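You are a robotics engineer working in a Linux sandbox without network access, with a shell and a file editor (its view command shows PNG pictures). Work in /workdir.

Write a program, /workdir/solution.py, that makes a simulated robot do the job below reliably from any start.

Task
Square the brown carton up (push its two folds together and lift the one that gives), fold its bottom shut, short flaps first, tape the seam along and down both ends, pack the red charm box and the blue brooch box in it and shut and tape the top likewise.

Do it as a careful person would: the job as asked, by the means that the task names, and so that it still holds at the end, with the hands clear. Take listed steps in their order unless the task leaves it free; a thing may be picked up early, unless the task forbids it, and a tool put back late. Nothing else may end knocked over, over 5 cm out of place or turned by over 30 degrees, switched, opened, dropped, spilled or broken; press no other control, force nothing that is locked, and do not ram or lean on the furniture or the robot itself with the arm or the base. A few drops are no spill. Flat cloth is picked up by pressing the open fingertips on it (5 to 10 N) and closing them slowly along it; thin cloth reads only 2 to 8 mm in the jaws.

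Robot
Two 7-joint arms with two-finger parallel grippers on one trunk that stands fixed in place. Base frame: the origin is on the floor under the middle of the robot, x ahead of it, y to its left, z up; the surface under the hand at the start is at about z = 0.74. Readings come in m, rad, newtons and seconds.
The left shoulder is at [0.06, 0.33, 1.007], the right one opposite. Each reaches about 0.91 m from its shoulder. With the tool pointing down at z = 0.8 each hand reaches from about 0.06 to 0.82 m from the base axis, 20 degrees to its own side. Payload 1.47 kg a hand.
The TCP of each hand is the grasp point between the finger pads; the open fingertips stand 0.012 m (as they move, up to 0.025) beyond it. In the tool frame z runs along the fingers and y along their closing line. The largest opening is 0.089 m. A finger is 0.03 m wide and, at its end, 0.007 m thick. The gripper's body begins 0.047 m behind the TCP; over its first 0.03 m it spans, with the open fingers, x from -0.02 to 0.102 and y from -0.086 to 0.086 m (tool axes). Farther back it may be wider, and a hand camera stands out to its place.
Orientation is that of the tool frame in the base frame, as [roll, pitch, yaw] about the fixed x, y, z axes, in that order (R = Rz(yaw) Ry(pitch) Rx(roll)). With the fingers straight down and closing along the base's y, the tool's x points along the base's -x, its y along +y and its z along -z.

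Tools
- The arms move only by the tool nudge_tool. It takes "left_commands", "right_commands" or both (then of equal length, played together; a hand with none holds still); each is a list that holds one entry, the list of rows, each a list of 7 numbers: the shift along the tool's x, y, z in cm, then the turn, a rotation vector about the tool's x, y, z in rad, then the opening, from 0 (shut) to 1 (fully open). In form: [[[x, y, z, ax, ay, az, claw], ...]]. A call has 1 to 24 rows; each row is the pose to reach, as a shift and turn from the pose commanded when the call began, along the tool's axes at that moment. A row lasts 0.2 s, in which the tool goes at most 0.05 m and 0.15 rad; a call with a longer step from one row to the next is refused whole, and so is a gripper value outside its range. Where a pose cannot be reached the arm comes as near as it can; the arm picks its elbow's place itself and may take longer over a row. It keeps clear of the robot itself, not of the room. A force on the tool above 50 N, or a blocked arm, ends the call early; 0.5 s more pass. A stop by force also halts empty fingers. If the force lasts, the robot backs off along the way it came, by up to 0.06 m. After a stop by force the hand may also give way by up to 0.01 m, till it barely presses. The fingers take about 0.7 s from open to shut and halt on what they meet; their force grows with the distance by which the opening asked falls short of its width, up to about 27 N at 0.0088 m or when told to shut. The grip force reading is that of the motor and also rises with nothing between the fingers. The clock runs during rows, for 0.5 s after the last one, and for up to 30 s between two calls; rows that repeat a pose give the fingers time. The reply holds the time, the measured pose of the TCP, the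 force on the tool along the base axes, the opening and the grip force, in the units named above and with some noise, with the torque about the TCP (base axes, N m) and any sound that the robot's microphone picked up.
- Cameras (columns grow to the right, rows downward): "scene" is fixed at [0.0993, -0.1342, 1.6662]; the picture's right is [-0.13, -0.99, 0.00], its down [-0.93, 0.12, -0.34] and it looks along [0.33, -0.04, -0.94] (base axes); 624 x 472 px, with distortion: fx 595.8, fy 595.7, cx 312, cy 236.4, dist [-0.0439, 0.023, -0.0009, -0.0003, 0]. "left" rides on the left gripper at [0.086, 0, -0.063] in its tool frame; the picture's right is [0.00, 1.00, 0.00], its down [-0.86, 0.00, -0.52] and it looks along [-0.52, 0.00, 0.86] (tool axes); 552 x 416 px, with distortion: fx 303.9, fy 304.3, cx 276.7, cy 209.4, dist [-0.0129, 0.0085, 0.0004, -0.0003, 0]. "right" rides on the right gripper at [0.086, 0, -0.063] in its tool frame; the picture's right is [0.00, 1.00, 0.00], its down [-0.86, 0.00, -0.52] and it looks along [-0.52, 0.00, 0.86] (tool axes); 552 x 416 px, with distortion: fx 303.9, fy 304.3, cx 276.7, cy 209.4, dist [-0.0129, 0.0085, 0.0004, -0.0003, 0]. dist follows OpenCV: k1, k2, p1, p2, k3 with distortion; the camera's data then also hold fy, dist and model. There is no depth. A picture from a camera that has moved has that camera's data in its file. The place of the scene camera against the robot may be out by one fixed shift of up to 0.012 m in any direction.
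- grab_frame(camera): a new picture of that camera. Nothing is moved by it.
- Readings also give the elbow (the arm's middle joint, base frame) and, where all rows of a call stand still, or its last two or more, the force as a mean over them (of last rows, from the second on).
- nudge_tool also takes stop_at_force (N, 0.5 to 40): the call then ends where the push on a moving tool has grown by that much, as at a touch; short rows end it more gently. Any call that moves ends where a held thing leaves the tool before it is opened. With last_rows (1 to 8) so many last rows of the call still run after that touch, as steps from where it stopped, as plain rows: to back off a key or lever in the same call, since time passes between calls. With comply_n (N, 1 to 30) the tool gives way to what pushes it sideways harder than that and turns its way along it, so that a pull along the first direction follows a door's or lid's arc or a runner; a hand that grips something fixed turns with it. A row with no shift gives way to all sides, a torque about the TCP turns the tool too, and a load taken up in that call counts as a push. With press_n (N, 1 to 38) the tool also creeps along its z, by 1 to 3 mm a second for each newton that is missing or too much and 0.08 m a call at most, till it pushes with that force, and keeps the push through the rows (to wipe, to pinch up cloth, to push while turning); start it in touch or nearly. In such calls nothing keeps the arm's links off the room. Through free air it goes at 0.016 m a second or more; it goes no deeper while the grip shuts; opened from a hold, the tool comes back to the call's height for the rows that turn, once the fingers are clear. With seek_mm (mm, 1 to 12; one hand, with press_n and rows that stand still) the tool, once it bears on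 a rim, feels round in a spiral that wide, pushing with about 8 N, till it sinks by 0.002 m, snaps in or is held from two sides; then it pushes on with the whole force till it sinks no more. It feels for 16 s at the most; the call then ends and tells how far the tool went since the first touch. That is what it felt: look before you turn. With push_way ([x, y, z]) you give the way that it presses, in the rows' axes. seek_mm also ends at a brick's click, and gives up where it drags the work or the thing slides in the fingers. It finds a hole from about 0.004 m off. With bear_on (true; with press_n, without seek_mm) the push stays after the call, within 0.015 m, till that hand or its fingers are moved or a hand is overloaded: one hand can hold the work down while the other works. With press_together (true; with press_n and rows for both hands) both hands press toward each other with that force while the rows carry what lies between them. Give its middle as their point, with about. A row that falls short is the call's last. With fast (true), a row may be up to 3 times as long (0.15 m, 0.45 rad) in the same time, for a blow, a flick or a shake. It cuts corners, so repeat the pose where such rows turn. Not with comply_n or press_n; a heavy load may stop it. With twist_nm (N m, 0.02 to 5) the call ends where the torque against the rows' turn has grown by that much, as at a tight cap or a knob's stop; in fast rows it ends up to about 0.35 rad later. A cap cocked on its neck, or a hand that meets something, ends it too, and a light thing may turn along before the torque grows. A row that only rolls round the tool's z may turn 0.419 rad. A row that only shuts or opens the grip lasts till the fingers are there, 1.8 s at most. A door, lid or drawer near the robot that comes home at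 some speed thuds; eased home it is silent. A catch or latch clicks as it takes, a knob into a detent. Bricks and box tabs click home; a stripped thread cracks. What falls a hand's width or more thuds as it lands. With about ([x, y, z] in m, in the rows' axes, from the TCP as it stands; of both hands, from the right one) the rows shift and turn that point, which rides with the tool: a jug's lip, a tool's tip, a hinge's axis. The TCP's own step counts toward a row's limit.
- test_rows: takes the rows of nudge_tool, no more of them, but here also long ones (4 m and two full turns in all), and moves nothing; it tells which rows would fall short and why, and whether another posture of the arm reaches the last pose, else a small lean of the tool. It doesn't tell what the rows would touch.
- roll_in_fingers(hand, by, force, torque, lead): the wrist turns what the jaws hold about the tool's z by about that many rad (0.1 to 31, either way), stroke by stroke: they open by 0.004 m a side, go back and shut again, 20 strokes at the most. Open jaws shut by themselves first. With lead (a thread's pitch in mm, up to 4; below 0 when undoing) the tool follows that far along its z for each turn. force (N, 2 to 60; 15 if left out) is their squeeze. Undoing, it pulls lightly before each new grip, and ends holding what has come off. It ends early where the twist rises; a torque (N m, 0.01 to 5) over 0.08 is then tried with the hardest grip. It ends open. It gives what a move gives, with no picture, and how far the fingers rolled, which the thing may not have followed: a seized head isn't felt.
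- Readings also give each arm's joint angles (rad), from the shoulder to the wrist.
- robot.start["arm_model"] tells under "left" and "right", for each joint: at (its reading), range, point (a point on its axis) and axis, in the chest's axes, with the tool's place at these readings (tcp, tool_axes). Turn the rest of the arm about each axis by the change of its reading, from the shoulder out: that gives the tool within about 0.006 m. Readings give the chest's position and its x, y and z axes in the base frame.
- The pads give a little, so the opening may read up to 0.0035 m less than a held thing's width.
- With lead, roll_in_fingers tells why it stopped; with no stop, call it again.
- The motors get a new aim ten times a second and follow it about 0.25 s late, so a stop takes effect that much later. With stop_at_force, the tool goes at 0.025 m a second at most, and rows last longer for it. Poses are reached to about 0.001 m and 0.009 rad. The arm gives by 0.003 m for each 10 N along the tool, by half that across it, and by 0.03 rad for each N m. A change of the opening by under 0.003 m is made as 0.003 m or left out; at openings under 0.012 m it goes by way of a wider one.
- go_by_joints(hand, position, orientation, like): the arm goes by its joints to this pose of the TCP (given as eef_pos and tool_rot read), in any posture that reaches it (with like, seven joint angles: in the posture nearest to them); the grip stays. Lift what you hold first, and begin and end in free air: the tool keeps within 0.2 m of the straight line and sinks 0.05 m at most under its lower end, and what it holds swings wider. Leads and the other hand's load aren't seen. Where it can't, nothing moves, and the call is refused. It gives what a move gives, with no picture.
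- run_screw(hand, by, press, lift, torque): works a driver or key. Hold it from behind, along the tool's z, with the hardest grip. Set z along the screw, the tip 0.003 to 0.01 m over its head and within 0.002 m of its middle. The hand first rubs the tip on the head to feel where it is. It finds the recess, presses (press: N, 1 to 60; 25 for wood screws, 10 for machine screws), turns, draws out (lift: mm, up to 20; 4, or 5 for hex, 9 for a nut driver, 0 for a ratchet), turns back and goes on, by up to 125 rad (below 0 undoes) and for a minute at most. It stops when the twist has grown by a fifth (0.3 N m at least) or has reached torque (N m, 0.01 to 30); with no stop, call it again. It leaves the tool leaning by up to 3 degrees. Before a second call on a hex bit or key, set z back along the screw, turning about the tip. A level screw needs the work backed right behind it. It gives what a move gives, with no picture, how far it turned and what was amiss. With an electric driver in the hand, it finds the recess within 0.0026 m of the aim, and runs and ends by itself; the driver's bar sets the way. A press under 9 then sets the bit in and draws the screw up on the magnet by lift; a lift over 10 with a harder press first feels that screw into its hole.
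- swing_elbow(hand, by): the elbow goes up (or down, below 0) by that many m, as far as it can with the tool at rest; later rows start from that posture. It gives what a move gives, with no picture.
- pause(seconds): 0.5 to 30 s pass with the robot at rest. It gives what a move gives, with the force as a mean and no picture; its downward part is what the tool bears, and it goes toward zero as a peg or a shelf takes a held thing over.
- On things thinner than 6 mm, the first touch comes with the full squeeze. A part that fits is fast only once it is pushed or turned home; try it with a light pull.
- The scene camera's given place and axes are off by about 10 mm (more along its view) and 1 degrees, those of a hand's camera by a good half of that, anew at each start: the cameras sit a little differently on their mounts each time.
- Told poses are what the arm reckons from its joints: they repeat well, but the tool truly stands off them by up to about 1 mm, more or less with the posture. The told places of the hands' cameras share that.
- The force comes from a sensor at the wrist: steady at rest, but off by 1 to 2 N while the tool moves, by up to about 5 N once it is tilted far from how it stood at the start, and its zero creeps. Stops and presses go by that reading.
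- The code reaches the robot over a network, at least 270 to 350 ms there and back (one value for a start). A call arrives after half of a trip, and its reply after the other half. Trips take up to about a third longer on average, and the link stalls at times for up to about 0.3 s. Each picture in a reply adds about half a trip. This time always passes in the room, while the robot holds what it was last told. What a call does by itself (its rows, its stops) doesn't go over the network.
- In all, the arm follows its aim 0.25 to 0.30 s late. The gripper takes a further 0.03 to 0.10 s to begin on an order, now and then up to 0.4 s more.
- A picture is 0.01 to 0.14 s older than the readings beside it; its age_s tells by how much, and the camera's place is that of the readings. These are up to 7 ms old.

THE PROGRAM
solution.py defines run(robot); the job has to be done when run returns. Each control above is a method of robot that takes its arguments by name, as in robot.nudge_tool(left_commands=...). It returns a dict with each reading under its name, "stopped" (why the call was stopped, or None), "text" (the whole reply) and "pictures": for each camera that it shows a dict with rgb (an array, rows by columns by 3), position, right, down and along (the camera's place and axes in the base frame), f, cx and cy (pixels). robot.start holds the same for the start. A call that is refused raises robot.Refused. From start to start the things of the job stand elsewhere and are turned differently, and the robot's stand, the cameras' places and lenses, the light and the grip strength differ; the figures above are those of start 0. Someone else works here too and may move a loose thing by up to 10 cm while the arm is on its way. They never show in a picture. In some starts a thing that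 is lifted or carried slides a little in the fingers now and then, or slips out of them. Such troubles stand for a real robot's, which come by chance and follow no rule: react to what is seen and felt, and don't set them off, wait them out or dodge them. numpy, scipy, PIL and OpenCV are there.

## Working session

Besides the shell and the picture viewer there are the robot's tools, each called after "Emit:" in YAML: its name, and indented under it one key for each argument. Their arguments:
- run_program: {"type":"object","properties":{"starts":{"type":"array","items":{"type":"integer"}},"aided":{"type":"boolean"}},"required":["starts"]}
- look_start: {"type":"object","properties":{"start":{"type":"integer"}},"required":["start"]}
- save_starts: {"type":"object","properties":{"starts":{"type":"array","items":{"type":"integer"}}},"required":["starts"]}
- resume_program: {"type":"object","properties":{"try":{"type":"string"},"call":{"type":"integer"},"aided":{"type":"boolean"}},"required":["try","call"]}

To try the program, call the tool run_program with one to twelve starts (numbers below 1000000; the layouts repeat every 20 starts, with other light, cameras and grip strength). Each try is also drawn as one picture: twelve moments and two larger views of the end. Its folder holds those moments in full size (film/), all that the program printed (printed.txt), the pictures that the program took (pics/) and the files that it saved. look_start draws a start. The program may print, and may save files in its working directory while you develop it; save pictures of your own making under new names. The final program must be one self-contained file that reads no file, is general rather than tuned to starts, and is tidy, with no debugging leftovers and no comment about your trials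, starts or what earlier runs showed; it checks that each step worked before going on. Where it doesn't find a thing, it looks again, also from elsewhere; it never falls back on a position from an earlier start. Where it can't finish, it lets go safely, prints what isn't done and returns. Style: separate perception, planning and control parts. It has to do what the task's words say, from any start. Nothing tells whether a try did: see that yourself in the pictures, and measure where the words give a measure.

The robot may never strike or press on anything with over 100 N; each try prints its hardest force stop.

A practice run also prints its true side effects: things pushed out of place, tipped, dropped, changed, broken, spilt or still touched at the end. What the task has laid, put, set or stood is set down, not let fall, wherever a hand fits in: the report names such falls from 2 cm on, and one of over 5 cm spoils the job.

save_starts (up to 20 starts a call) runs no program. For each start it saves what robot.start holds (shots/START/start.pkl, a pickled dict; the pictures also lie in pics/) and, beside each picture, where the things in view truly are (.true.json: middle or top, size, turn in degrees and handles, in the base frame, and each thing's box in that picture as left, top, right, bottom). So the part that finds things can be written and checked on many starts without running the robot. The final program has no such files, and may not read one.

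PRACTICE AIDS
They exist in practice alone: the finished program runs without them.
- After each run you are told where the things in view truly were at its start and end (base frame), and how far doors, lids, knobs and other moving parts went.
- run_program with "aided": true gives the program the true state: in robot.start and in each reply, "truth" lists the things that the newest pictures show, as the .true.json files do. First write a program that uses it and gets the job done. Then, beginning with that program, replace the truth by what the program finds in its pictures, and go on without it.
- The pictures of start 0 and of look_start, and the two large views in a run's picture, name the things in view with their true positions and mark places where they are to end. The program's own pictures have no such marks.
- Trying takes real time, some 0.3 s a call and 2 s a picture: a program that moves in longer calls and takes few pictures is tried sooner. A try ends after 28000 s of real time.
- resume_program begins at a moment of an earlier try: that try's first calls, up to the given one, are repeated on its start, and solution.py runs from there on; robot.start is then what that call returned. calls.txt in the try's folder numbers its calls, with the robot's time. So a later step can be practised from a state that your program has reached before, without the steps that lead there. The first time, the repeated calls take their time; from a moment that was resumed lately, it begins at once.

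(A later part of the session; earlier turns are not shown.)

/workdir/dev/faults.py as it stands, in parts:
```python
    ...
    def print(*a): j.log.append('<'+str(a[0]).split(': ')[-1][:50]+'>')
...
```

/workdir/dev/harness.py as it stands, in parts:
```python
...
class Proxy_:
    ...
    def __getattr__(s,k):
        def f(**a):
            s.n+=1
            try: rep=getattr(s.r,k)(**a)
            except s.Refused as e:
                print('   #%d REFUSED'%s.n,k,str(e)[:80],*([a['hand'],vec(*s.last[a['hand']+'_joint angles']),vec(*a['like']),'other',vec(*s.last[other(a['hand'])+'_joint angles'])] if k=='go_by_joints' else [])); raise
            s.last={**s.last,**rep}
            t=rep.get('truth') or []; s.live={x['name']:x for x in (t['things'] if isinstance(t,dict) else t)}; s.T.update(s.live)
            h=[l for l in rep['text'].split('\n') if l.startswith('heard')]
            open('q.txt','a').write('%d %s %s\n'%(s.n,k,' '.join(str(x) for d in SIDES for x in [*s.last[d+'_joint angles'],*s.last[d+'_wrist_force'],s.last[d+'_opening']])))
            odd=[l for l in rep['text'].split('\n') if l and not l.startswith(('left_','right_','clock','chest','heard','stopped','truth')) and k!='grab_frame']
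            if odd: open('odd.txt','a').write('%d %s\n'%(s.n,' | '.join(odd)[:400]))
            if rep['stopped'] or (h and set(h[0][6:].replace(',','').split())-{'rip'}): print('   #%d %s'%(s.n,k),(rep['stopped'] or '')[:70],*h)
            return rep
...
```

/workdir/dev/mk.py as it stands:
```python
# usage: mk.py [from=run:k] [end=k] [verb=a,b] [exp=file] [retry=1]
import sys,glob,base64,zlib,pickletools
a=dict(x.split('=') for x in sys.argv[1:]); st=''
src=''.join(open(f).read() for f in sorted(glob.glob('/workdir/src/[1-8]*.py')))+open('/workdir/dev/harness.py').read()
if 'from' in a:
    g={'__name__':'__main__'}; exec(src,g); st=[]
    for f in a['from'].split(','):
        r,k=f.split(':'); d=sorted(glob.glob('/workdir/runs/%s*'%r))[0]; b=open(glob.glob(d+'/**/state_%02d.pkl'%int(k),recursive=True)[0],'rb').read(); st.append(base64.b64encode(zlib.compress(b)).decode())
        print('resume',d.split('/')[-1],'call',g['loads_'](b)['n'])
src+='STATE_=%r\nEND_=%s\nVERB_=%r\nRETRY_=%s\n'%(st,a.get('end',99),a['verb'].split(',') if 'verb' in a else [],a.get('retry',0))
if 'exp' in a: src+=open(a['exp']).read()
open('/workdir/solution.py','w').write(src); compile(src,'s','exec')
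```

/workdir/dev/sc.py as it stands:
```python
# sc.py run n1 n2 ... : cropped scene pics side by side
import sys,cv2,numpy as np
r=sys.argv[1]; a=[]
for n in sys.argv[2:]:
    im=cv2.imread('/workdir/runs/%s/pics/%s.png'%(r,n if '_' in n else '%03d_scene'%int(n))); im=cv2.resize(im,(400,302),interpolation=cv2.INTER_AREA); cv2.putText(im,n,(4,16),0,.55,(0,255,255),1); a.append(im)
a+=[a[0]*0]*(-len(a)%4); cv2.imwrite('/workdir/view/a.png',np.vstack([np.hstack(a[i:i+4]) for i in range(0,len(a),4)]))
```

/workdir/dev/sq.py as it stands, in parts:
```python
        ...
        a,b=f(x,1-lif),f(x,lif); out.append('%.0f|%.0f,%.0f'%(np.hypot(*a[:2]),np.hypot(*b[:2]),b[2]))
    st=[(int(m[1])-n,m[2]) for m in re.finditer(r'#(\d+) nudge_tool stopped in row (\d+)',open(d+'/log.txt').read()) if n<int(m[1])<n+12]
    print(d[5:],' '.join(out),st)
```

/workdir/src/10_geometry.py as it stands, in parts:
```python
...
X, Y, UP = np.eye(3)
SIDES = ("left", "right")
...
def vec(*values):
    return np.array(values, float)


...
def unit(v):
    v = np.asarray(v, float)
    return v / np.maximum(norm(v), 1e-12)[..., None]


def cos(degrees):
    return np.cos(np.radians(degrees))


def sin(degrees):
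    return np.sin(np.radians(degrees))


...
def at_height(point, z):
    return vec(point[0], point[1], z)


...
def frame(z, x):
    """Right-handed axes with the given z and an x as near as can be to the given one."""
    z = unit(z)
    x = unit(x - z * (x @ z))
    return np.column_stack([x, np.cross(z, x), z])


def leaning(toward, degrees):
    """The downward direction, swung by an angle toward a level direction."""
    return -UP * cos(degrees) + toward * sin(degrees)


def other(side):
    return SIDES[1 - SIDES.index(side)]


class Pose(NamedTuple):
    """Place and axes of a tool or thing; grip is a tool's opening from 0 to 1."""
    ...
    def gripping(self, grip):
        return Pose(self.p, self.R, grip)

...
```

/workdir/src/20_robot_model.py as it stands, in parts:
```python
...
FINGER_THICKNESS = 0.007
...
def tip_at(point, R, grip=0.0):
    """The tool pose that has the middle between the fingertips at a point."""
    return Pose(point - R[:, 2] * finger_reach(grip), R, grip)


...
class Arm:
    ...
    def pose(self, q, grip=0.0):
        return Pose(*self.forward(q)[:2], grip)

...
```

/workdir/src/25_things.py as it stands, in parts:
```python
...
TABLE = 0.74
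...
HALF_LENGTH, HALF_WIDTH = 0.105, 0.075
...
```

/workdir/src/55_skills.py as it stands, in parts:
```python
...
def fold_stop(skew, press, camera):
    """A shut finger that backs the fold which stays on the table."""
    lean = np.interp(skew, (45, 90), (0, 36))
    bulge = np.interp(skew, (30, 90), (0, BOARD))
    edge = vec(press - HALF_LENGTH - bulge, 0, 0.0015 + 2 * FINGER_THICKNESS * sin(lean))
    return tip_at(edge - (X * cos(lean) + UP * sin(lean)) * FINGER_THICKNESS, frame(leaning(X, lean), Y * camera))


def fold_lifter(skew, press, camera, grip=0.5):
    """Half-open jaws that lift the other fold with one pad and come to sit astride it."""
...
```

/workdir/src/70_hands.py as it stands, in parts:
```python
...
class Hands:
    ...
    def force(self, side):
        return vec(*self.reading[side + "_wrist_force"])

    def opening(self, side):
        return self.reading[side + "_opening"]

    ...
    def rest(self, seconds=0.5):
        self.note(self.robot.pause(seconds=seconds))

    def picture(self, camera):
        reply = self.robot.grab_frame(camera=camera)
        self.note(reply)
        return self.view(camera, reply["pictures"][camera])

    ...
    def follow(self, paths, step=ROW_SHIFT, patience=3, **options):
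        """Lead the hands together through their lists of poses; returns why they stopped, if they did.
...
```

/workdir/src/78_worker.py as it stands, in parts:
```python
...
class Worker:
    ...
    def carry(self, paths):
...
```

```bash
cd /workdir && python3 dev/sc.py 077_start119 67 113 122 127 147 158 163 186 195 200 220 129_right; sed -n 88,116p runs/077_start119/calls.txt | awk '{printf "%s|", $0}' | sed 's/go_by_joints/G/g; s/nudge_tool/N/g; s/grab_frame/P/g; s/ s / /g'; echo; cat dev/harness.py; cat dev/sq.py
```

```text
88 158.0 G|89 160.8 G|90 162.6 N|91 163.0 P|92 163.7 P|93 164.2 P|94 166.6 N|95 168.7 G|96 170.2 N|97 172.1 G|98 174.7 G|99 175.1 P|100 175.8 P|101 176.4 P|102 178.6 N|103 182.8 N|104 183.2 P|105 183.7 P|106 184.3 P|107 186.4 N|108 187.8 pause|109 192.5 N|110 195.2 N|111 196.8 N|112 198.6 N|113 200.3 N|114 209.5 N|115 214.2 N|116 216.1 G|


# ---------------- dev harness ----------------
import pickle,base64,io,time,traceback,zlib
np.set_printoptions(precision=3,suppress=True,linewidth=200)
G_=globals()
class Pk_(pickle.Pickler):
    def persistent_id(s,o):
        n=getattr(o,'__name__',None)
        return n if isinstance(n,str) and callable(o) and G_.get(n) is o and getattr(o,'__module__','')==G_['Pose'].__module__ else None
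class Un_(pickle.Unpickler):
    def persistent_load(s,n): return Held_ if n=='Held' else G_.get(n)
class Held_(tuple):
    def __new__(c,*a): return Held(*a[:2],a[2] if len(a)>2 else 0.55 if a[0].name=="tape gun" else 1.0)
def dumps_(o): b=io.BytesIO(); Pk_(b).dump(o); return b.getvalue()
def loads_(b): return Un_(io.BytesIO(b)).load()
class Proxy_:
    def __init__(s,r,n,extra): s.r=r; s.n=n; s.start={**extra,**r.start}; s.Refused=r.Refused; s.T={}; s.last=s.start; s.live={}
    def __getattr__(s,k):
        def f(**a):
            s.n+=1
            try: rep=getattr(s.r,k)(**a)
            except s.Refused as e:
                print('   #%d REFUSED'%s.n,k,str(e)[:80],*([a['hand'],vec(*s.last[a['hand']+'_joint angles']),vec(*a['like']),'other',vec(*s.last[other(a['hand'])+'_joint angles'])] if k=='go_by_joints' else [])); raise
            s.last={**s.last,**rep}
            t=rep.get('truth') or []; s.live={x['name']:x for x in (t['things'] if isinstance(t,dict) else t)}; s.T.update(s.live)
            h=[l for l in rep['text'].split('\n') if l.startswith('heard')]
            open('q.txt','a').write('%d %s %s\n'%(s.n,k,' '.join(str(x) for d in SIDES for x in [*s.last[d+'_joint angles'],*s.last[d+'_wrist_force'],s.last[d+'_opening']])))
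            odd=[l for l in rep['text'].split('\n') if l and not l.startswith(('left_','right_','clock','chest','heard','stopped','truth')) and k!='grab_frame']
            if odd: open('odd.txt','a').write('%d %s\n'%(s.n,' | '.join(odd)[:400]))
            if rep['stopped'] or (h and set(h[0][6:].replace(',','').split())-{'rip'}): print('   #%d %s'%(s.n,k),(rep['stopped'] or '')[:70],*h)
            return rep
        return f
def angles_(T):
    g=lambda n:'%.0f'%T['brown carton '+n]['now'] if 'brown carton '+n in T else '?'
    fl=[','.join(g('%s %s flap'%(w,e)) for w in ('left','right','front','back')).replace('-0','0') for e in ('bottom','top')]
    c=T.get('brown carton',{'centre':[0,0]})['centre']
    return 'sk%s %s @%.0f,%.0f'%(g('left wall'),' '.join(e+f for e,f in zip('BT',fl) if set(f)-set('01,?')),c[0]*1000,c[1]*1000)
def err_(th,T):
    n={'carton':'brown carton','red box':'red charm box','blue box':'blue brooch box','tape gun':'red tape gun'}[th.name]
    if n not in T: return '?'
    c=vec(*T[n]['centre'])
    if th.name=='carton':
        w=th.panels()[[6,9]].mean(1); p=w[norm(w-c).argmin()]; dy=wrap(th.yaw-T[n]['yaw'],90)
    elif th.name=='tape gun': p=th.pose.points(vec(-0.1415,0.0505,0)); dy=wrap(th.yaw-T[n]['yaw'])
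    else: p=th.pose.p; dy=wrap(th.yaw-T[n]['yaw']+90,180)
    return '%.0f,%.0f,%.0f/%.1f'%(*(p-c)*1000,dy)
def desc_(c): return '%.0f,%.0f,%.0f sk%.0f %s'%(*c.pose.p[:2]*1000,c.yaw,c.skew,','.join('%.0f'%a for a in c.flaps[c.upper_end]) if c.upper_end else '')
def save_(job,k):
    if not job.world: return
    s=dict(k=k,clock=job.hands.reading['clock'],n=job.hands.robot.n,job={a:getattr(job,a) for a in vars(job) if a not in('hands','planner','eyes','mover','worker','views','approach')},
           hands={a:getattr(job.hands,a) for a in('aim','load')},eyes={a:getattr(job.eyes,a) for a in('mounts','greys')},
           mover={a:getattr(job.mover,a) for a in('standing_by',)},random=job.planner.random,
           extra={a:job.hands.robot.start[a] for a in('arm_model','chest position','chest axes')})
    open('state_%02d.pkl'%k,'wb').write(dumps_(s))
def spy_(job,R):
    view0=job.hands.view; log=[]
    def view(camera,pic):
        hulls=[job.hands.arms[s].hull(job.hands.joints(s),hand_spheres(job.hands.pose(s).grip)) for s in SIDES]
        d={**pic,'rgb':cv2.imencode('.png',np.asarray(pic['rgb'],np.uint8))[1]}
        rec=dict(n=R.n,camera=camera,pic=d,spheres=np.concatenate([np.c_[c,r] for c,r in hulls]),T=dict(R.live),world=job.world,held=job.held,tools={s:job.hands.pose(s) for s in SIDES},mounts=job.eyes.mounts,greys=job.eyes.greys)
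        open('v%04d.pkl'%R.n,'wb').write(dumps_(rec)); return view0(camera,pic)
    job.hands.view=view
    def wrapg(name,fmt):
        f=G_[name]
        def g(*a,**k):
            r=f(*a,**k); m=fmt(r,*a,**k)
            if m: print('   #%d'%R.n,m)
            return r
        G_[name]=g
    def seen(r,*a,**k):
        if __import__('sys')._getframe(2).f_code.co_name=='close_in': return 'last %s s%.2f d%.0f'%(r.thing.name,r.support,r.thing.distance(a[2][0])*1000)
        if r.thing.name=='carton': return 'see %s s%.2f err %s | %s'%(desc_(r.thing),r.support,err_(r.thing,R.T),angles_(R.T) if R.T else '')
        if r.support<enough_support(r.thing)+0.1 or r.thing.distance(a[2][0])>0.006: return 'see %s s%.2f err %s up %s at %s %.0f'%(r.thing.name,r.support,err_(r.thing,R.T),r.thing.pose.R[2].round(1),r.thing.pose.p[:2],r.thing.yaw)
    wrapg('follow_up',seen)
    wrapg('tape_shown',lambda r,v,c,e=0:'tape %d %s'%(e,''.join({True:'y',False:'N',None:'?'}[x] for x in r)))
    wrapg('refine_held',lambda r,v,th,pinch:'held %s s%.2f d %s %s err %s'%(th.name,r.support,(th.pose.inverse().carry(r.thing.pose).p*1000).round(0),np.degrees(to_rotvec(th.pose.R.T@r.thing.pose.R)).round(1),err_(r.thing,R.T)))
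    ap=job.approach
    def approach(name,planning):
        t0=time.time(); plan,paths=ap(name,planning); th=job.world.things[name]
        print('   #%d at %s cost %.2f %s err %s %s'%(R.n,name,plan.cost,{s[0]:t.choice for s,t in plan.tracks.items() if len(str(t.choice))<50},err_(th,R.T),'-> '+desc_(plan.goal) if isinstance(plan.goal,Carton) else '')); return plan,paths
    job.approach=approach
    be=job.hands.bear
    def bear(ways,force,unloaded,give):
        n=R.n; p={s:job.hands.aim[s].p for s in ways}; r=be(ways,force,unloaded,give); s=list(ways)[0]
        print('     #%d bear %s %.1f/%.1f in %d by %.0f o%.1f %s'%(R.n,s[0],r,force,R.n-n,(job.hands.aim[s].p-p[s])@ways[s]*1000,job.hands.opening(s)*1000,'rip%d'%job.hands.heard.count('rip') if s in job.held else '')); return r
    job.hands.bear=bear
    if VERB_:
        pl=job.worker.play
        def play(paths,*st,**k):
            if len(st)>1 and any(x+'*' in VERB_ for x in st):
                for x in st: play(paths,x,**k)
                return
            if st[0]+'*' in VERB_:
                for i in range(len(next(iter(paths.values()))[st[0]])): play({s:{st[0]+'.':[p[st[0]][i]]} for s,p in paths.items()},st[0]+'.',**k)
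                return
            try: return pl(paths,*st,**k)
            finally:
                H=job.hands
                if st[-1] in VERB_ or st[-1][-1]==".": print('     #%d %s'%(R.n,st[-1]),*('%s F%s e%s o%.1f'%(s[0],H.force(s).round(1),((H.pose(s).p-H.aim[s].p)*1000).round(0),H.opening(s)*1000) for s in paths),angles_(R.T) if R.T else '')
        job.worker.play=play
def run(robot):
    import builtins
    def print_(*a):
        with open('log.txt','a') as f: builtins.print(*a,file=f)
        if str(a[0])[:4] in('Coul','Not ','FAIL','end '): builtins.print(' '.join(map(str,a))[:600 if a[0][:4]=='FAIL' else 130])
    G_['print']=print_
    S=min((loads_(zlib.decompress(base64.b64decode(s))) for s in STATE_),key=lambda S:abs(S.get('clock',0)-robot.start['clock'])) if STATE_ else None
    R=Proxy_(robot,S['n'] if S else 0,S['extra'] if S else {}); job=Job(R); k0=0
    if S:
        k0=S['k']; vars(job).update(S['job']); vars(job.hands).update(S['hands']); vars(job.eyes).update(S['eyes']); vars(job.mover).update(S['mover']); job.planner.random=S['random']; job.adopt(job.world)
        for d,h in job.held.items(): job.mover.cares[d]=carrying_cares(h.grasp,job.world.table)
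        if S['job'].get('gun_home'): job.homes['tape gun']=S['job']['gun_home']
    spy_(job,R); t0=time.time()
    if 'PRE_' in G_: PRE_(job,R)
    if 'EXP_' in G_: return EXP_(job,R)
    for k,(name,step) in enumerate(job.steps()):
        if k<k0: continue
        if k: save_(job,k)
        if k>=END_: break
        print('[%d] %s #%d t=%.0f real %.0f cpu %.0f'%(k,name,R.n,job.hands.reading['clock'],time.time()-t0,time.process_time()))
        try:
            if hasattr(job,'attempt') and RETRY_:
                if not job.attempt(name,step): job.give_up(); break
            else: step()
        except Exception as e:
            print('FAIL #%d'%R.n,repr(e) if isinstance(e,Setback) else traceback.format_exc()[-900:]); break
    else: save_(job,17)
    print('end #%d t=%.0f real %.0f'%(R.n,job.hands.reading['clock'],time.time()-t0))
import glob,re,sys,numpy as np
for d in sorted(glob.glob('runs/%s*'%sys.argv[1])):
    q=[l.split() for l in open(d+'/q.txt')]
    X=[(int(w[0]),w[1],np.array(w[2:],float)) for w in q]
    if len(X[0][2])<22: continue
    for i,(n,k,x) in enumerate(X):
        if k=='pause' and (abs(x[10]-.0445)<.001 or abs(x[21]-.0445)<.001): break
    lif=1 if abs(x[21]-.0445)<.001 else 0
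    z=x
    f=lambda x,s:(x-z)[7+11*s:10+11*s]
    out=[]
    for n2,k,x in X[i+1:i+14]:
        if k=='go_by_joints': break
        a,b=f(x,1-lif),f(x,lif); out.append('%.0f|%.0f,%.0f'%(np.hypot(*a[:2]),np.hypot(*b[:2]),b[2]))
    st=[(int(m[1])-n,m[2]) for m in re.finditer(r'#(\d+) nudge_tool stopped in row (\d+)',open(d+'/log.txt').read()) if n<int(m[1])<n+12]
    print(d[5:],' '.join(out),st)
```

View /workdir/view/a.png

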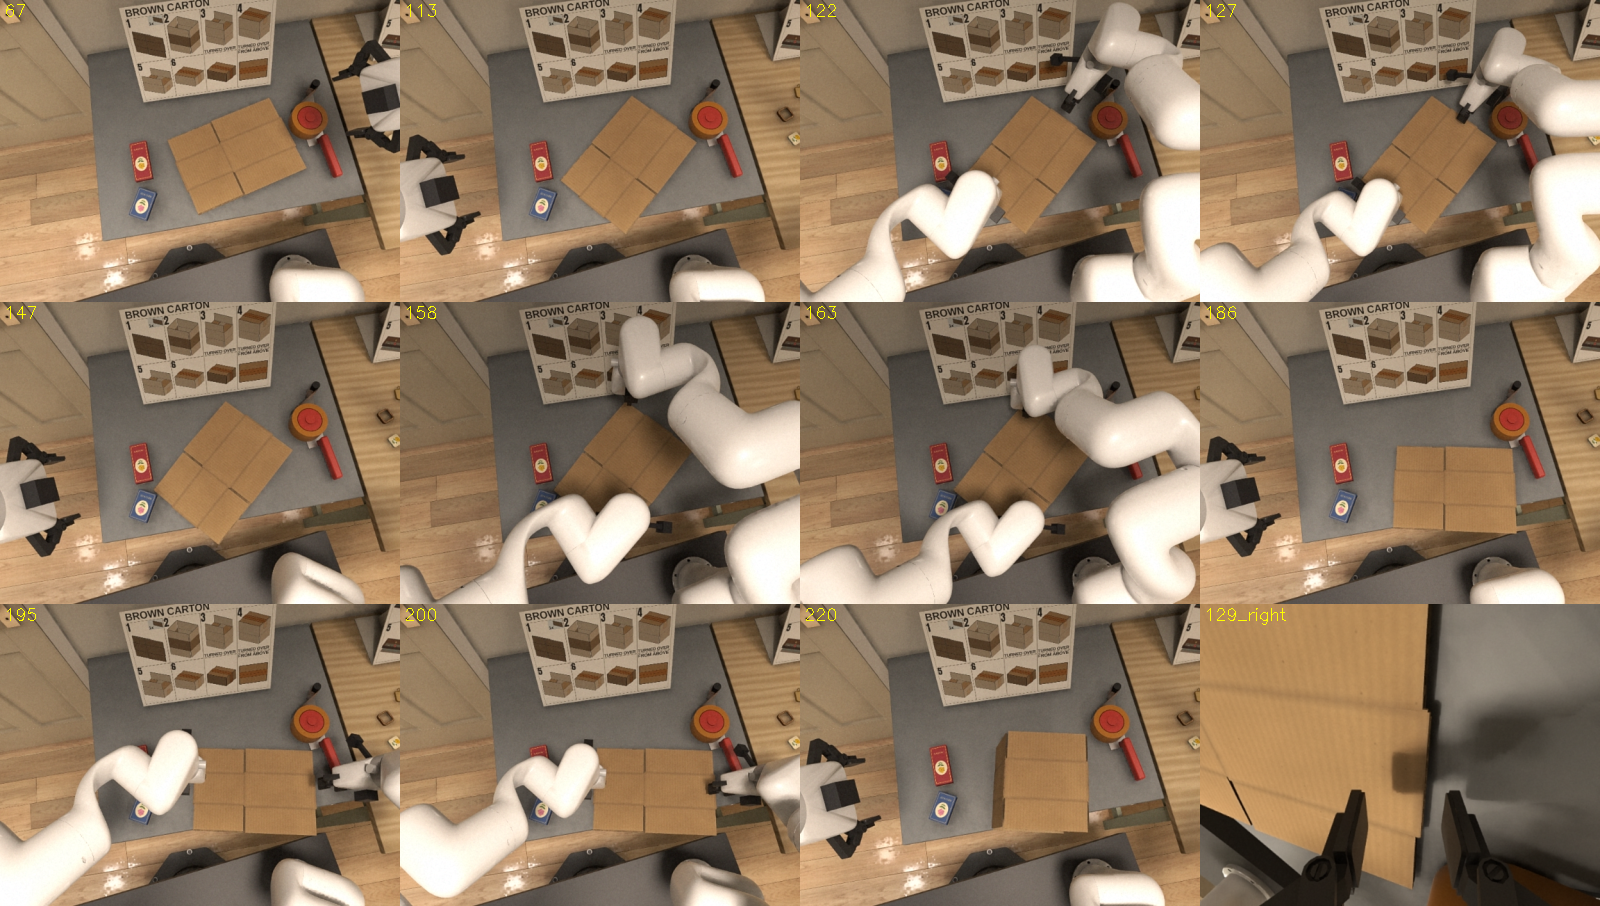

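```bash
cd /workdir && sed -i "s/'views','approach')/'views','approach','troubles')/" dev/harness.py && python3 dev/mk.py end=2 verb=down,pop,rise,pin,overfold,back retry=1
```

```text
(no output)
```

Emit:
run_program:
  starts: [119]
  aided: true

```text
start 119: the program ran to its end; ended at 222 s after 124 calls; force stops 0; side effects: none; picture: runs/078_start119/film.png
truly, at the start (base frame, m): brown carton middle [0.44, -0.206, 0.742], turned -83.0 degrees; red charm box middle [0.503, 0.003, 0.755], turned 86.0 degrees; brown carton inside top [0.395, -0.211, 0.818], turned -83.0 degrees; blue brooch box middle [0.375, 0.026, 0.757], turned 56.0 degrees; brown carton back wall middle [0.458, -0.354, 0.751], turned to 178.0 degrees (shut 90.0, open 0.0); brown carton back bottom flap middle [0.37, -0.365, 0.751], turned to 0.0 degrees (shut 90.0, open 0.0); brown carton back top flap middle [0.546, -0.343, 0.751], turned to 0.0 degrees (shut 90.0, open 0.0); brown carton left top flap middle [0.52, -0.165, 0.748], turned to 0.0 degrees (shut 90.0, open 0.0); brown carton left wall middle [0.436, -0.176, 0.748], turned to 2.0 degrees (shut 90.0, open 0.0); brown carton front bottom flap middle [0.351, -0.216, 0.742], turned to 0.0 degrees (shut 90.0, open 0.0); brown carton left bottom flap middle [0.352, -0.186, 0.748], turned to 0.0 degrees (shut 90.0, open 0.0); brown carton front top flap middle [0.528, -0.195, 0.742], turned to 0.0 degrees (shut 90.0, open 0.0); red tape gun middle [0.446, -0.53, 0.769], turned -1.0 degrees; carton leaflet middle [0.767, -0.267, 0.873], turned -98.0 degrees
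truly, at the end (base frame, m): brown carton middle [0.392, -0.194, 0.742], turned -55.0 degrees; red charm box middle [0.503, 0.003, 0.755], turned 86.0 degrees; blue brooch box middle [0.375, 0.026, 0.757], turned 56.0 degrees; brown carton left top flap middle [0.411, -0.071, 0.817], turned to 0.1 degrees (shut 90.0, open 0.0); brown carton back top flap middle [0.483, -0.17, 0.892], turned to 0.5 degrees (shut 90.0, open 0.0); brown carton back bottom flap middle [0.337, -0.271, 0.892], turned to 0.0 degrees (shut 90.0, open 0.0); brown carton left wall middle [0.341, -0.119, 0.817], turned to 77.7 degrees (shut 90.0, open 0.0); brown carton back wall middle [0.41, -0.22, 0.892], turned to 102.3 degrees (shut 90.0, open 0.0); brown carton right bottom flap middle [0.392, -0.343, 0.816], turned to -0.0 degrees (shut 90.0, open 0.0); red tape gun middle [0.446, -0.53, 0.769], turned -1.0 degrees
truly, parts that move: brown carton back wall turns from 90 (shut) to 0 (open) degrees: 178 at the start, 45 to 178 on the way, 102.3 at the end; brown carton back bottom flap turns from 90 (shut) to 0 (open) degrees: 0 at the start, 0 to 0 on the way, 0 at the end; brown carton back top flap turns from 90 (shut) to 0 (open) degrees: 0 at the start, 0 to 0.5 on the way, 0.5 at the end; brown carton left top flap turns from 90 (shut) to 0 (open) degrees: 0 at the start, 0 to 0.1 on the way, 0.1 at the end; brown carton left wall turns from 90 (shut) to 0 (open) degrees: 2 at the start, 2 to 135 on the way, 77.7 at the end; brown carton front bottom flap turns from 90 (shut) to 0 (open) degrees: 0 at the start, 0 to 0 on the way, 0 at the end; brown carton left bottom flap turns from 90 (shut) to 0 (open) degrees: 0 at the start, 0 to 0.4 on the way, 0.3 at the end; brown carton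 front top flap turns from 90 (shut) to 0 (open) degrees: 0 at the start, 0 to 0 on the way, 0 at the end
end #124 t=220 real 236
```

```bash
cd /workdir && cat runs/078_start119/log.txt | cut -c1-220
```

```text
[0] find the things #0 t=0 real 0 cpu 0
[1] square the carton up #55 t=91 real 81 cpu 5
   #68 at carton cost 0.45 {'l': (-1, (0.14, 0.095), 0, 90), 'r': (1, (0.14, 0.095), 0, 90)} err -0,1,-0/-0.1 -> 431,-251,-55 sk2 
   #72 see 448,-282,-83 sk2  s0.94 err -0,-2,-0/-0.3 | sk2  @440,-206
     #77 bear l 6.4/7.0 in 3 by 5 o0.0 
     #81 bear r 7.2/7.0 in 2 by 2 o0.0 
   #94 see 433,-254,-55 sk2  s0.94 err 1,-0,-0/-0.3 | sk2  @390,-192
   #103 at carton cost 2.06 {'l': (-1, 1), 'r': (1, 1)} err 1,-1,-0/-0.3 
   #107 see 434,-254,-55 sk2  s0.76 err 1,-1,-0/-0.3 | sk2  @390,-192
     #108 down l F[-0.1  0.1  0.2] e[-0. -0.  0.] o0.0 r F[ 0.7 -0.7  0.9] e[-0.  0. -0.] o43.9 sk2  @390,-192
     #110 pop l F[-4.4  6.6  6.3] e[-1.  2.  1.] o0.0 r F[  7.1 -10.6   4.2] e[ 5. -7.  5.] o46.5 sk27  @392,-195
     #111 rise l F[-1.   1.  -0.3] e[-1.  0.  0.] o0.0 r F[ 2.5 -4.   2. ] e[ 0. -1. -0.] o44.4 sk89  @390,-193
     #112 pin l F[-2.1  1.6 -0.4] e[-1.  1. -0.] o0.0 r F[-0.5 -5.2 20.7] e[ 1. -0.  8.] o50.8 sk91  @391,-193
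     #113 overfold l F[ 0.1 -0.1 -0.3] e[-0.  0.  0.] o0.0 r F[ 1.  -3.3  7.6] e[ 1. -1.  3.] o51.5 sk135  @392,-194
     #114 back l F[ 0.  -0.4  0. ] e[-0.  0.  0.] o0.0 r F[ 0.7 -2.8  5.6] e[ 0. -1.  1.] o55.7 sk88  @392,-194
   #124 see 402,-207,-56 sk78  s0.93 err 2,-0,-0/-0.5 | sk78  @392,-194
end #124 t=220 real 236
```

```bash
cd /workdir && cat > exp/peek.py <<'E'
import numpy as np
def run(robot):
    s=robot.start
    print('stopped',s['stopped'],[l for l in s['text'].split('\n') if l.startswith('heard')])
    for d in ('left','right'): print(d,np.round(s[d+'_eef_pos'],3),np.round(s[d+'_wrist_force'],1),s[d+'_opening'],np.round(s[d+'_joint angles'],2))
    for c in ('scene','left','right'):
        r=robot.grab_frame(camera=c)
E
cp exp/peek.py solution.py
```

```text
(no output)
```

Emit:
resume_program:
  try: "077_start119"
  call: 111
  aided: true

```text
start 119: the program ran to its end; ended at 199 s after 3 calls; force stops 1, the hardest at 61 N; side effects: carton right is still touched; carton back is still touched; carton left is still touched; picture: runs/079_start119/film.png
truly, at the start (base frame, m): brown carton middle [0.44, -0.206, 0.742], turned -83.0 degrees; red charm box middle [0.503, 0.003, 0.755], turned 86.0 degrees; brown carton inside top [0.395, -0.211, 0.818], turned -83.0 degrees; blue brooch box middle [0.375, 0.026, 0.757], turned 56.0 degrees; brown carton back wall middle [0.458, -0.354, 0.751], turned to 178.0 degrees (shut 90.0, open 0.0); brown carton back bottom flap middle [0.37, -0.365, 0.751], turned to 0.0 degrees (shut 90.0, open 0.0); brown carton back top flap middle [0.546, -0.343, 0.751], turned to 0.0 degrees (shut 90.0, open 0.0); brown carton left top flap middle [0.52, -0.165, 0.748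], turned to 0.0 degrees (shut 90.0, open 0.0); brown carton left wall middle [0.436, -0.176, 0.748], turned to 2.0 degrees (shut 90.0, open 0.0); brown carton front bottom flap middle [0.351, -0.216, 0.742], turned to 0.0 degrees (shut 90.0, open 0.0); brown carton left bottom flap middle [0.352, -0.186, 0.748], turned to 0.0 degrees (shut 90.0, open 0.0); brown carton front top flap middle [0.528, -0.195, 0.742], turned to 0.0 degrees (shut 90.0, open 0.0); red tape gun middle [0.446, -0.53, 0.769], turned -1.0 degrees; carton leaflet middle [0.767, -0.267, 0.873], turned -98.0 degrees
truly, at the end (base frame, m): brown carton middle [0.385, -0.186, 0.742], turned -55.0 degrees; red charm box middle [0.503, 0.003, 0.755], turned 86.0 degrees; brown carton inside top [0.348, -0.211, 0.819], turned -55.0 degrees; blue brooch box middle [0.375, 0.026, 0.757], turned 56.0 degrees; brown carton left wall middle [0.353, -0.14, 0.801], turned to 48.0 degrees (shut 90.0, open 0.0); brown carton right wall middle [0.474, -0.315, 0.799], turned to 48.0 degrees (shut 90.0, open 0.0); brown carton back wall middle [0.442, -0.268, 0.858], turned to 132.0 degrees (shut 90.0, open 0.0); brown carton left top flap middle [0.423, -0.091, 0.801], turned to -0.0 degrees (shut 90.0, open 0.0); brown carton left bottom flap middle [0.283, -0.188, 0.801], turned to 0.2 degrees (shut 90.0, open 0.0); brown carton right top flap middle [0.544, -0.266, 0.799], turned to -0.1 degrees (shut 90.0, open 0.0); brown carton right bottom flap middle [0.404, -0.363, 0.799], turned to -0.0 degrees (shut 90.0, open 0.0); brown carton back top flap middle [0.515, -0.218, 0.857], turned to 0.5 degrees (shut 90.0, open 0.0); brown carton back bottom flap middle [0.369, -0.319, 0.858], turned to -0.0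 degrees (shut 90.0, open 0.0); brown carton front top flap middle [0.458, -0.135, 0.742], turned to 0.1 degrees (shut 90.0, open 0.0); brown carton front bottom flap middle [0.312, -0.237, 0.742], turned to 0.1 degrees (shut 90.0, open 0.0); red tape gun middle [0.446, -0.53, 0.769], turned -1.0 degrees
truly, parts that move: brown carton back wall turns from 90 (shut) to 0 (open) degrees: 178 at the start, 131.5 to 178 on the way, 132 at the end; brown carton back bottom flap turns from 90 (shut) to 0 (open) degrees: 0 at the start, 0 to 0 on the way, -0 at the end; brown carton back top flap turns from 90 (shut) to 0 (open) degrees: 0 at the start, 0 to 0.5 on the way, 0.5 at the end; brown carton left top flap turns from 90 (shut) to 0 (open) degrees: 0 at the start, 0 to 0 on the way, -0 at the end; brown carton left wall turns from 90 (shut) to 0 (open) degrees: 2 at the start, 2 to 48.5 on the way, 48 at the end; brown carton front bottom flap turns from 90 (shut) to 0 (open) degrees: 0 at the start, 0 to 0.1 on the way, 0.1 at the end; brown carton left bottom flap turns from 90 (shut) to 0 (open) degrees: 0 at the start, 0 to 0.4 on the way, 0.2 at the end; brown carton front top flap turns from 90 (shut) to 0 (open) degrees: 0 at the start, 0 to 0.1 on the way, 0.1 at the end
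stopped stopped in row 3 (right hand): the force on the tool changed by as much as was asked; the commanded pose now lies on the row's line, as far along as the tool got []
left [ 0.32  -0.09   0.768] [-0.9  1.   0.4] 0.0 [ 1.11  0.35 -0.08  2.29  0.04  0.36  1.59]
right [ 0.498 -0.35   0.889] [ 2.4 -3.4  1.6] 0.0444 [-0.28  0.35  0.03  1.85  0.39  1.45 -1.  ]
```

Emit:
resume_program:
  try: "077_start119"
  call: 112
  aided: true

```text
start 119: the program ran to its end; ended at 200 s after 3 calls; force stops 0; side effects: none; picture: runs/080_start119/film.png
truly, at the start (base frame, m): brown carton middle [0.44, -0.206, 0.742], turned -83.0 degrees; red charm box middle [0.503, 0.003, 0.755], turned 86.0 degrees; brown carton inside top [0.395, -0.211, 0.818], turned -83.0 degrees; blue brooch box middle [0.375, 0.026, 0.757], turned 56.0 degrees; brown carton back wall middle [0.458, -0.354, 0.751], turned to 178.0 degrees (shut 90.0, open 0.0); brown carton back bottom flap middle [0.37, -0.365, 0.751], turned to 0.0 degrees (shut 90.0, open 0.0); brown carton back top flap middle [0.546, -0.343, 0.751], turned to 0.0 degrees (shut 90.0, open 0.0); brown carton left top flap middle [0.52, -0.165, 0.748], turned to 0.0 degrees (shut 90.0, open 0.0); brown carton left wall middle [0.436, -0.176, 0.748], turned to 2.0 degrees (shut 90.0, open 0.0); brown carton front bottom flap middle [0.351, -0.216, 0.742], turned to 0.0 degrees (shut 90.0, open 0.0); brown carton left bottom flap middle [0.352, -0.186, 0.748], turned to 0.0 degrees (shut 90.0, open 0.0); brown carton front top flap middle [0.528, -0.195, 0.742], turned to 0.0 degrees (shut 90.0, open 0.0); red tape gun middle [0.446, -0.53, 0.769], turned -1.0 degrees; carton leaflet middle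 [0.767, -0.267, 0.873], turned -98.0 degrees
truly, at the end (base frame, m): brown carton middle [0.373, -0.167, 0.742], turned -55.0 degrees; red charm box middle [0.503, 0.003, 0.755], turned 86.0 degrees; brown carton inside top [0.336, -0.192, 0.818], turned -55.0 degrees; blue brooch box middle [0.375, 0.026, 0.757], turned 56.0 degrees; brown carton left wall middle [0.354, -0.14, 0.763], turned to 13.8 degrees (shut 90.0, open 0.0); brown carton left top flap middle [0.424, -0.091, 0.763], turned to -0.0 degrees (shut 90.0, open 0.0); brown carton left bottom flap middle [0.284, -0.188, 0.763], turned to 0.2 degrees (shut 90.0, open 0.0); brown carton back wall middle [0.455, -0.286, 0.781], turned to 166.2 degrees (shut 90.0, open 0.0); brown carton right wall middle [0.474, -0.313, 0.76], turned to 13.8 degrees (shut 90.0, open 0.0); brown carton front top flap middle [0.446, -0.116, 0.742], turned to 0.1 degrees (shut 90.0, open 0.0); brown carton front bottom flap middle [0.3, -0.217, 0.742], turned to 0.0 degrees (shut 90.0, open 0.0); brown carton back bottom flap middle [0.382, -0.337, 0.781], turned to -0.0 degrees (shut 90.0, open 0.0); brown carton back top flap middle [0.529, -0.236, 0.781], turned to 0.5 degrees (shut 90.0, open 0.0); brown carton right bottom flap middle [0.404, -0.361, 0.76], turned to -0.1 degrees (shut 90.0, open 0.0); brown carton right top flap middle [0.544, -0.265, 0.76], turned to -0.2 degrees (shut 90.0, open 0.0); red tape gun middle [0.446, -0.53, 0.769], turned -1.0 degrees
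truly, parts that move: brown carton back wall turns from 90 (shut) to 0 (open) degrees: 178 at the start, 132 to 178 on the way, 166.2 at the end; brown carton back bottom flap turns from 90 (shut) to 0 (open) degrees: 0 at the start, 0 to 0 on the way, -0 at the end; brown carton back top flap turns from 90 (shut) to 0 (open) degrees: 0 at the start, 0 to 0.5 on the way, 0.5 at the end; brown carton left top flap turns from 90 (shut) to 0 (open) degrees: 0 at the start, 0 to 0 on the way, -0 at the end; brown carton left wall turns from 90 (shut) to 0 (open) degrees: 2 at the start, 2 to 48 on the way, 13.8 at the end; brown carton front bottom flap turns from 90 (shut) to 0 (open) degrees: 0 at the start, 0 to 0.1 on the way, 0 at the end; brown carton left bottom flap turns from 90 (shut) to 0 (open) degrees: 0 at the start, 0 to 0.2 on the way, 0.2 at the end; brown carton front top flap turns from 90 (shut) to 0 (open) degrees: 0 at the start, 0 to 0.1 on the way, 0.1 at the end
stopped None []
left [ 0.309 -0.074  0.774] [ 0.   0.1 -0.6] 0.0 [ 1.12  0.29 -0.09  2.36  0.04  0.35  1.6 ]
right [ 0.498 -0.348  0.888] [ 1.2 -1.2  1.1] 0.0439 [-0.28  0.35  0.03  1.86  0.39  1.44 -1.  ]
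```

Emit:
resume_program:
  try: "077_start119"
  call: 109
  aided: true

```text
start 119: the program ran to its end; ended at 195 s after 3 calls; force stops 0; side effects: carton is still touched; carton right is still touched; carton back is still touched; carton left is still touched; picture: runs/081_start119/film.png
truly, at the start (base frame, m): brown carton middle [0.44, -0.206, 0.742], turned -83.0 degrees; red charm box middle [0.503, 0.003, 0.755], turned 86.0 degrees; brown carton inside top [0.395, -0.211, 0.818], turned -83.0 degrees; blue brooch box middle [0.375, 0.026, 0.757], turned 56.0 degrees; brown carton back wall middle [0.458, -0.354, 0.751], turned to 178.0 degrees (shut 90.0, open 0.0); brown carton back bottom flap middle [0.37, -0.365, 0.751], turned to 0.0 degrees (shut 90.0, open 0.0); brown carton back top flap middle [0.546, -0.343, 0.751], turned to 0.0 degrees (shut 90.0, open 0.0); brown carton left top flap middle [0.52, -0.165, 0.748], turned to 0.0 degrees (shut 90.0, open 0.0); brown carton left wall middle [0.436, -0.176, 0.748], turned to 2.0 degrees (shut 90.0, open 0.0); brown carton front bottom flap middle [0.351, -0.216, 0.742], turned to 0.0 degrees (shut 90.0, open 0.0); brown carton left bottom flap middle [0.352, -0.186, 0.748], turned to 0.0 degrees (shut 90.0, open 0.0); brown carton front top flap middle [0.528, -0.195, 0.742], turned to 0.0 degrees (shut 90.0, open 0.0); red tape gun middle [0.446, -0.53, 0.769], turned -1.0 degrees; carton leaflet middle [0.767, -0.267, 0.873], turned -98.0 degrees
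truly, at the end (base frame, m): brown carton middle [0.388, -0.19, 0.761], turned -55.0 degrees; red charm box middle [0.503, 0.003, 0.755], turned 86.0 degrees; brown carton inside top [0.343, -0.204, 0.836], turned -55.0 degrees; blue brooch box middle [0.375, 0.026, 0.757], turned 56.0 degrees; brown carton right wall middle [0.488, -0.336, 0.796], turned to 2.0 degrees (shut 90.0, open 0.0); brown carton left wall middle [0.37, -0.165, 0.762], turned to 2.0 degrees (shut 90.0, open 0.0); brown carton back wall middle [0.47, -0.31, 0.797], turned to 178.0 degrees (shut 90.0, open 0.0); brown carton left top flap middle [0.44, -0.117, 0.762], turned to 0.0 degrees (shut 90.0, open 0.0); brown carton right bottom flap middle [0.418, -0.384, 0.796], turned to -0.0 degrees (shut 90.0, open 0.0); brown carton right top flap middle [0.558, -0.287, 0.796], turned to -0.1 degrees (shut 90.0, open 0.0); brown carton left bottom flap middle [0.3, -0.213, 0.762], turned to 0.2 degrees (shut 90.0, open 0.0); brown carton back bottom flap middle [0.397, -0.361, 0.797], turned to 0.0 degrees (shut 90.0, open 0.0); brown carton back top flap middle [0.544, -0.26, 0.797], turned to 0.5 degrees (shut 90.0, open 0.0); brown carton front top flap middle [0.461, -0.14, 0.761], turned to 0.0 degrees (shut 90.0, open 0.0); brown carton front bottom flap middle [0.315, -0.241, 0.761], turned to -0.0 degrees (shut 90.0, open 0.0); red tape gun middle [0.446, -0.53, 0.769], turned -1.0 degrees
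truly, parts that move: brown carton back wall turns from 90 (shut) to 0 (open) degrees: 178 at the start, 178 to 178 on the way, 178 at the end; brown carton back bottom flap turns from 90 (shut) to 0 (open) degrees: 0 at the start, 0 to 0 on the way, 0 at the end; brown carton back top flap turns from 90 (shut) to 0 (open) degrees: 0 at the start, 0 to 0.5 on the way, 0.5 at the end; brown carton left top flap turns from 90 (shut) to 0 (open) degrees: 0 at the start, 0 to 0 on the way, 0 at the end; brown carton left wall turns from 90 (shut) to 0 (open) degrees: 2 at the start, 2 to 2 on the way, 2 at the end; brown carton front bottom flap turns from 90 (shut) to 0 (open) degrees: 0 at the start, 0 to 0 on the way, -0 at the end; brown carton left bottom flap turns from 90 (shut) to 0 (open) degrees: 0 at the start, 0 to 0.4 on the way, 0.2 at the end; brown carton front top flap turns from 90 (shut) to 0 (open) degrees: 0 at the start, 0 to 0 on the way, 0 at the end
stopped None []
left [ 0.327 -0.1    0.765] [-6.2 10.2  6.3] 0.0 [ 1.09  0.44 -0.08  2.09  0.06  0.63  1.58]
right [ 0.522 -0.386  0.845] [ 10.7 -16.    4. ] 0.0476 [-0.26  0.39 -0.    1.89  0.32  1.23 -1.02]
```

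```bash
cd /workdir && for r in 061 062; do python3 dev/sq.py $r; done 2>&1 | cut -c1-150; ls runs/081_start119/pics
```

```text
061_start15 10|11,2 2|2,1 2|6,18 1|4,8 1|0,2 1|0,0 []
061_start24 10|12,3 2|2,0 2|3,15 2|3,5 2|0,2 2|0,-1 []
061_start25 9|11,3 2|2,1 3|5,14 1|3,7 1|1,3 0|0,-0 []
061_start28 10|12,3 2|2,1 3|5,16 0|2,6 0|1,4 0|0,0 []
061_start32 9|9,2 2|3,1 4|5,16 1|1,6 1|1,3 1|1,-0 []
061_start35 9|9,2 2|2,1 3|5,18 1|3,7 1|1,3 1|0,0 []
061_start40 9|12,3 3|2,1 3|5,19 1|2,5 1|1,2 0|0,0 []
061_start6 9|12,3 1|3,0 4|5,14 0|2,5 0|1,3 0|1,0 []
062_start42 10|14,4 1|3,0 2|5,18 0|3,6 0|1,2 1|0,-0 []
062_start44 13|18,3 4|3,2 3|6,14 0|0,1 0|2,6 0|1,4 0|0,0 [(4, '19')]
062_start45 13|17,2 3|3,1 5|5,14 2|2,6 2|0,2 2|0,0 []
062_start46 9|10,3 1|2,0 2|5,14 1|2,6 1|1,4 1|1,-0 []
062_start47 9|12,3 2|3,1 3|6,16 0|2,5 0|1,4 0|1,1 []
062_start48 10|13,3 2|2,1 4|5,15 0|2,5 0|1,2 0|0,-0 []
062_start50 8|10,2 2|2,0 3|6,16 1|3,7 1|1,3 1|0,0 []
062_start52 9|10,2 2|2,1 3|7,16 1|1,4 1|0,2 1|0,-0 []
062_start53 9|13,4 3|2,1 4|5,17 0|3,7 1|1,3 1|0,0 []
062_start55 9|10,2 2|2,1 2|5,16 0|3,7 0|0,2 0|0,0 []
062_start60 9|12,3 2|2,1 3|5,18 0|3,6 0|1,3 0|0,-0 []
062_start61 8|9,2 3|3,1 4|4,16 1|1,5 1|0,3 0|0,-0 []
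138_scene.json
138_scene.png
139_left.json
139_left.png
140_right.json
140_right.png
```

```bash
cd /workdir && cat dev/mk.py && cat > exp/pop.py <<'E'
def stop_(press,camera,lean,z=0.0015):
    edge = vec(press - HALF_LENGTH, 0, z + 2 * FINGER_THICKNESS * sin(lean))
    return tip_at(edge - (X * cos(lean) + UP * sin(lean)) * FINGER_THICKNESS, frame(leaning(X, lean), Y * camera))
def trials_(job,R,variants):
    H=job.hands
    lif=max(SIDES,key=H.opening); st=other(lif)
    def truth():
        H.picture('scene'); return vec(*R.T['brown carton']['centre'])
    c0=truth()
    u=unit(at_height(H.pose(lif).p-H.pose(st).p,0)); axes=frame(UP,u)
    cam={s:np.sign(H.pose(s).R[:,0]@axes[:,1]) for s in SIDES}
    o0=at_height(H.pose(st).p-axes@fold_stop(2,-0.008,cam[st]).p,TABLE)
    print('end origin-true',(o0-c0)@axes*1000,'stop z',(H.pose(st).p[2]-TABLE-fold_stop(2,-0.008,cam[st]).p[2])*1000)
    for name,lean,z,steps in variants:
        O=Pose(at_height(o0+truth()-c0,TABLE),axes)
        def go(sk,pr,**k): return H.follow({st:[O.carry(stop_(pr,cam[st],lean,z))],lif:[O.carry(fold_lifter(sk,pr,cam[lif]))]},**{'step':0.005,**k})
        go(2,-0.008); H.rest(); z0={s:H.force(s) for s in SIDES}; out=[]
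        for sk,pr in steps:
            stop=go(sk,pr)
            f={s:(H.force(s)-z0[s])@axes for s in SIDES}; now=R.T['brown carton left wall']['now']
            out.append('%.0f,%.0f|%.0f,%.0f%s'%(-f[st][0],f[st][2],f[lif][0],f[lif][2],'>%.0f'%now if now>2.4 else ''))
            if now>5 or stop or f[lif][0]>36: break
        print('end',name,*out)
        go(min(sk,12),-0.002); go(2,-0.008)
BASE=((2,0.004),(8,0.012),(10,0.014),(12,0.016),(20,0.011),(30,0.004))
def ramp(sk): return ((2,0.004),)+tuple((sk,p/1000) for p in (8,10,12,14,16,18,20,22,25))
VAR=[('base',0,0.0015,BASE),('r12',0,0.0015,ramp(12)),('r6',0,0.0015,ramp(6)),('r12 l8',8,0.0015,ramp(12)),('r12 l8 z.5',8,0.0005,ramp(12)),('r6 l4',4,0.0015,ramp(6)),('r20 l10',10,0.001,ramp(20)),('r12 l-4',-4,0.0025,ramp(12))]
def EXP_(job,R):
    H=job.hands; H.aim={s:H.pose(s).gripping(0.5*(H.opening(s)>0.02)) for s in SIDES}
    trials_(job,R,VAR)
E
python3 dev/mk.py from=078_start119:1 exp=exp/pop.py
```

```text
# usage: mk.py [from=run:k] [end=k] [verb=a,b] [exp=file] [retry=1]
import sys,glob,base64,zlib,pickletools
a=dict(x.split('=') for x in sys.argv[1:]); st=''
src=''.join(open(f).read() for f in sorted(glob.glob('/workdir/src/[1-8]*.py')))+open('/workdir/dev/harness.py').read()
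if 'from' in a:
    g={'__name__':'__main__'}; exec(src,g); st=[]
    for f in a['from'].split(','):
        r,k=f.split(':'); d=sorted(glob.glob('/workdir/runs/%s*'%r))[0]; b=open(glob.glob(d+'/**/state_%02d.pkl'%int(k),recursive=True)[0],'rb').read(); st.append(base64.b64encode(zlib.compress(b)).decode())
        print('resume',d.split('/')[-1],'call',g['loads_'](b)['n'])
src+='STATE_=%r\nEND_=%s\nVERB_=%r\nRETRY_=%s\n'%(st,a.get('end',99),a['verb'].split(',') if 'verb' in a else [],a.get('retry',0))
if 'exp' in a: src+=open(a['exp']).read()
open('/workdir/solution.py','w').write(src); compile(src,'s','exec')
resume 078_start119 call 55
```

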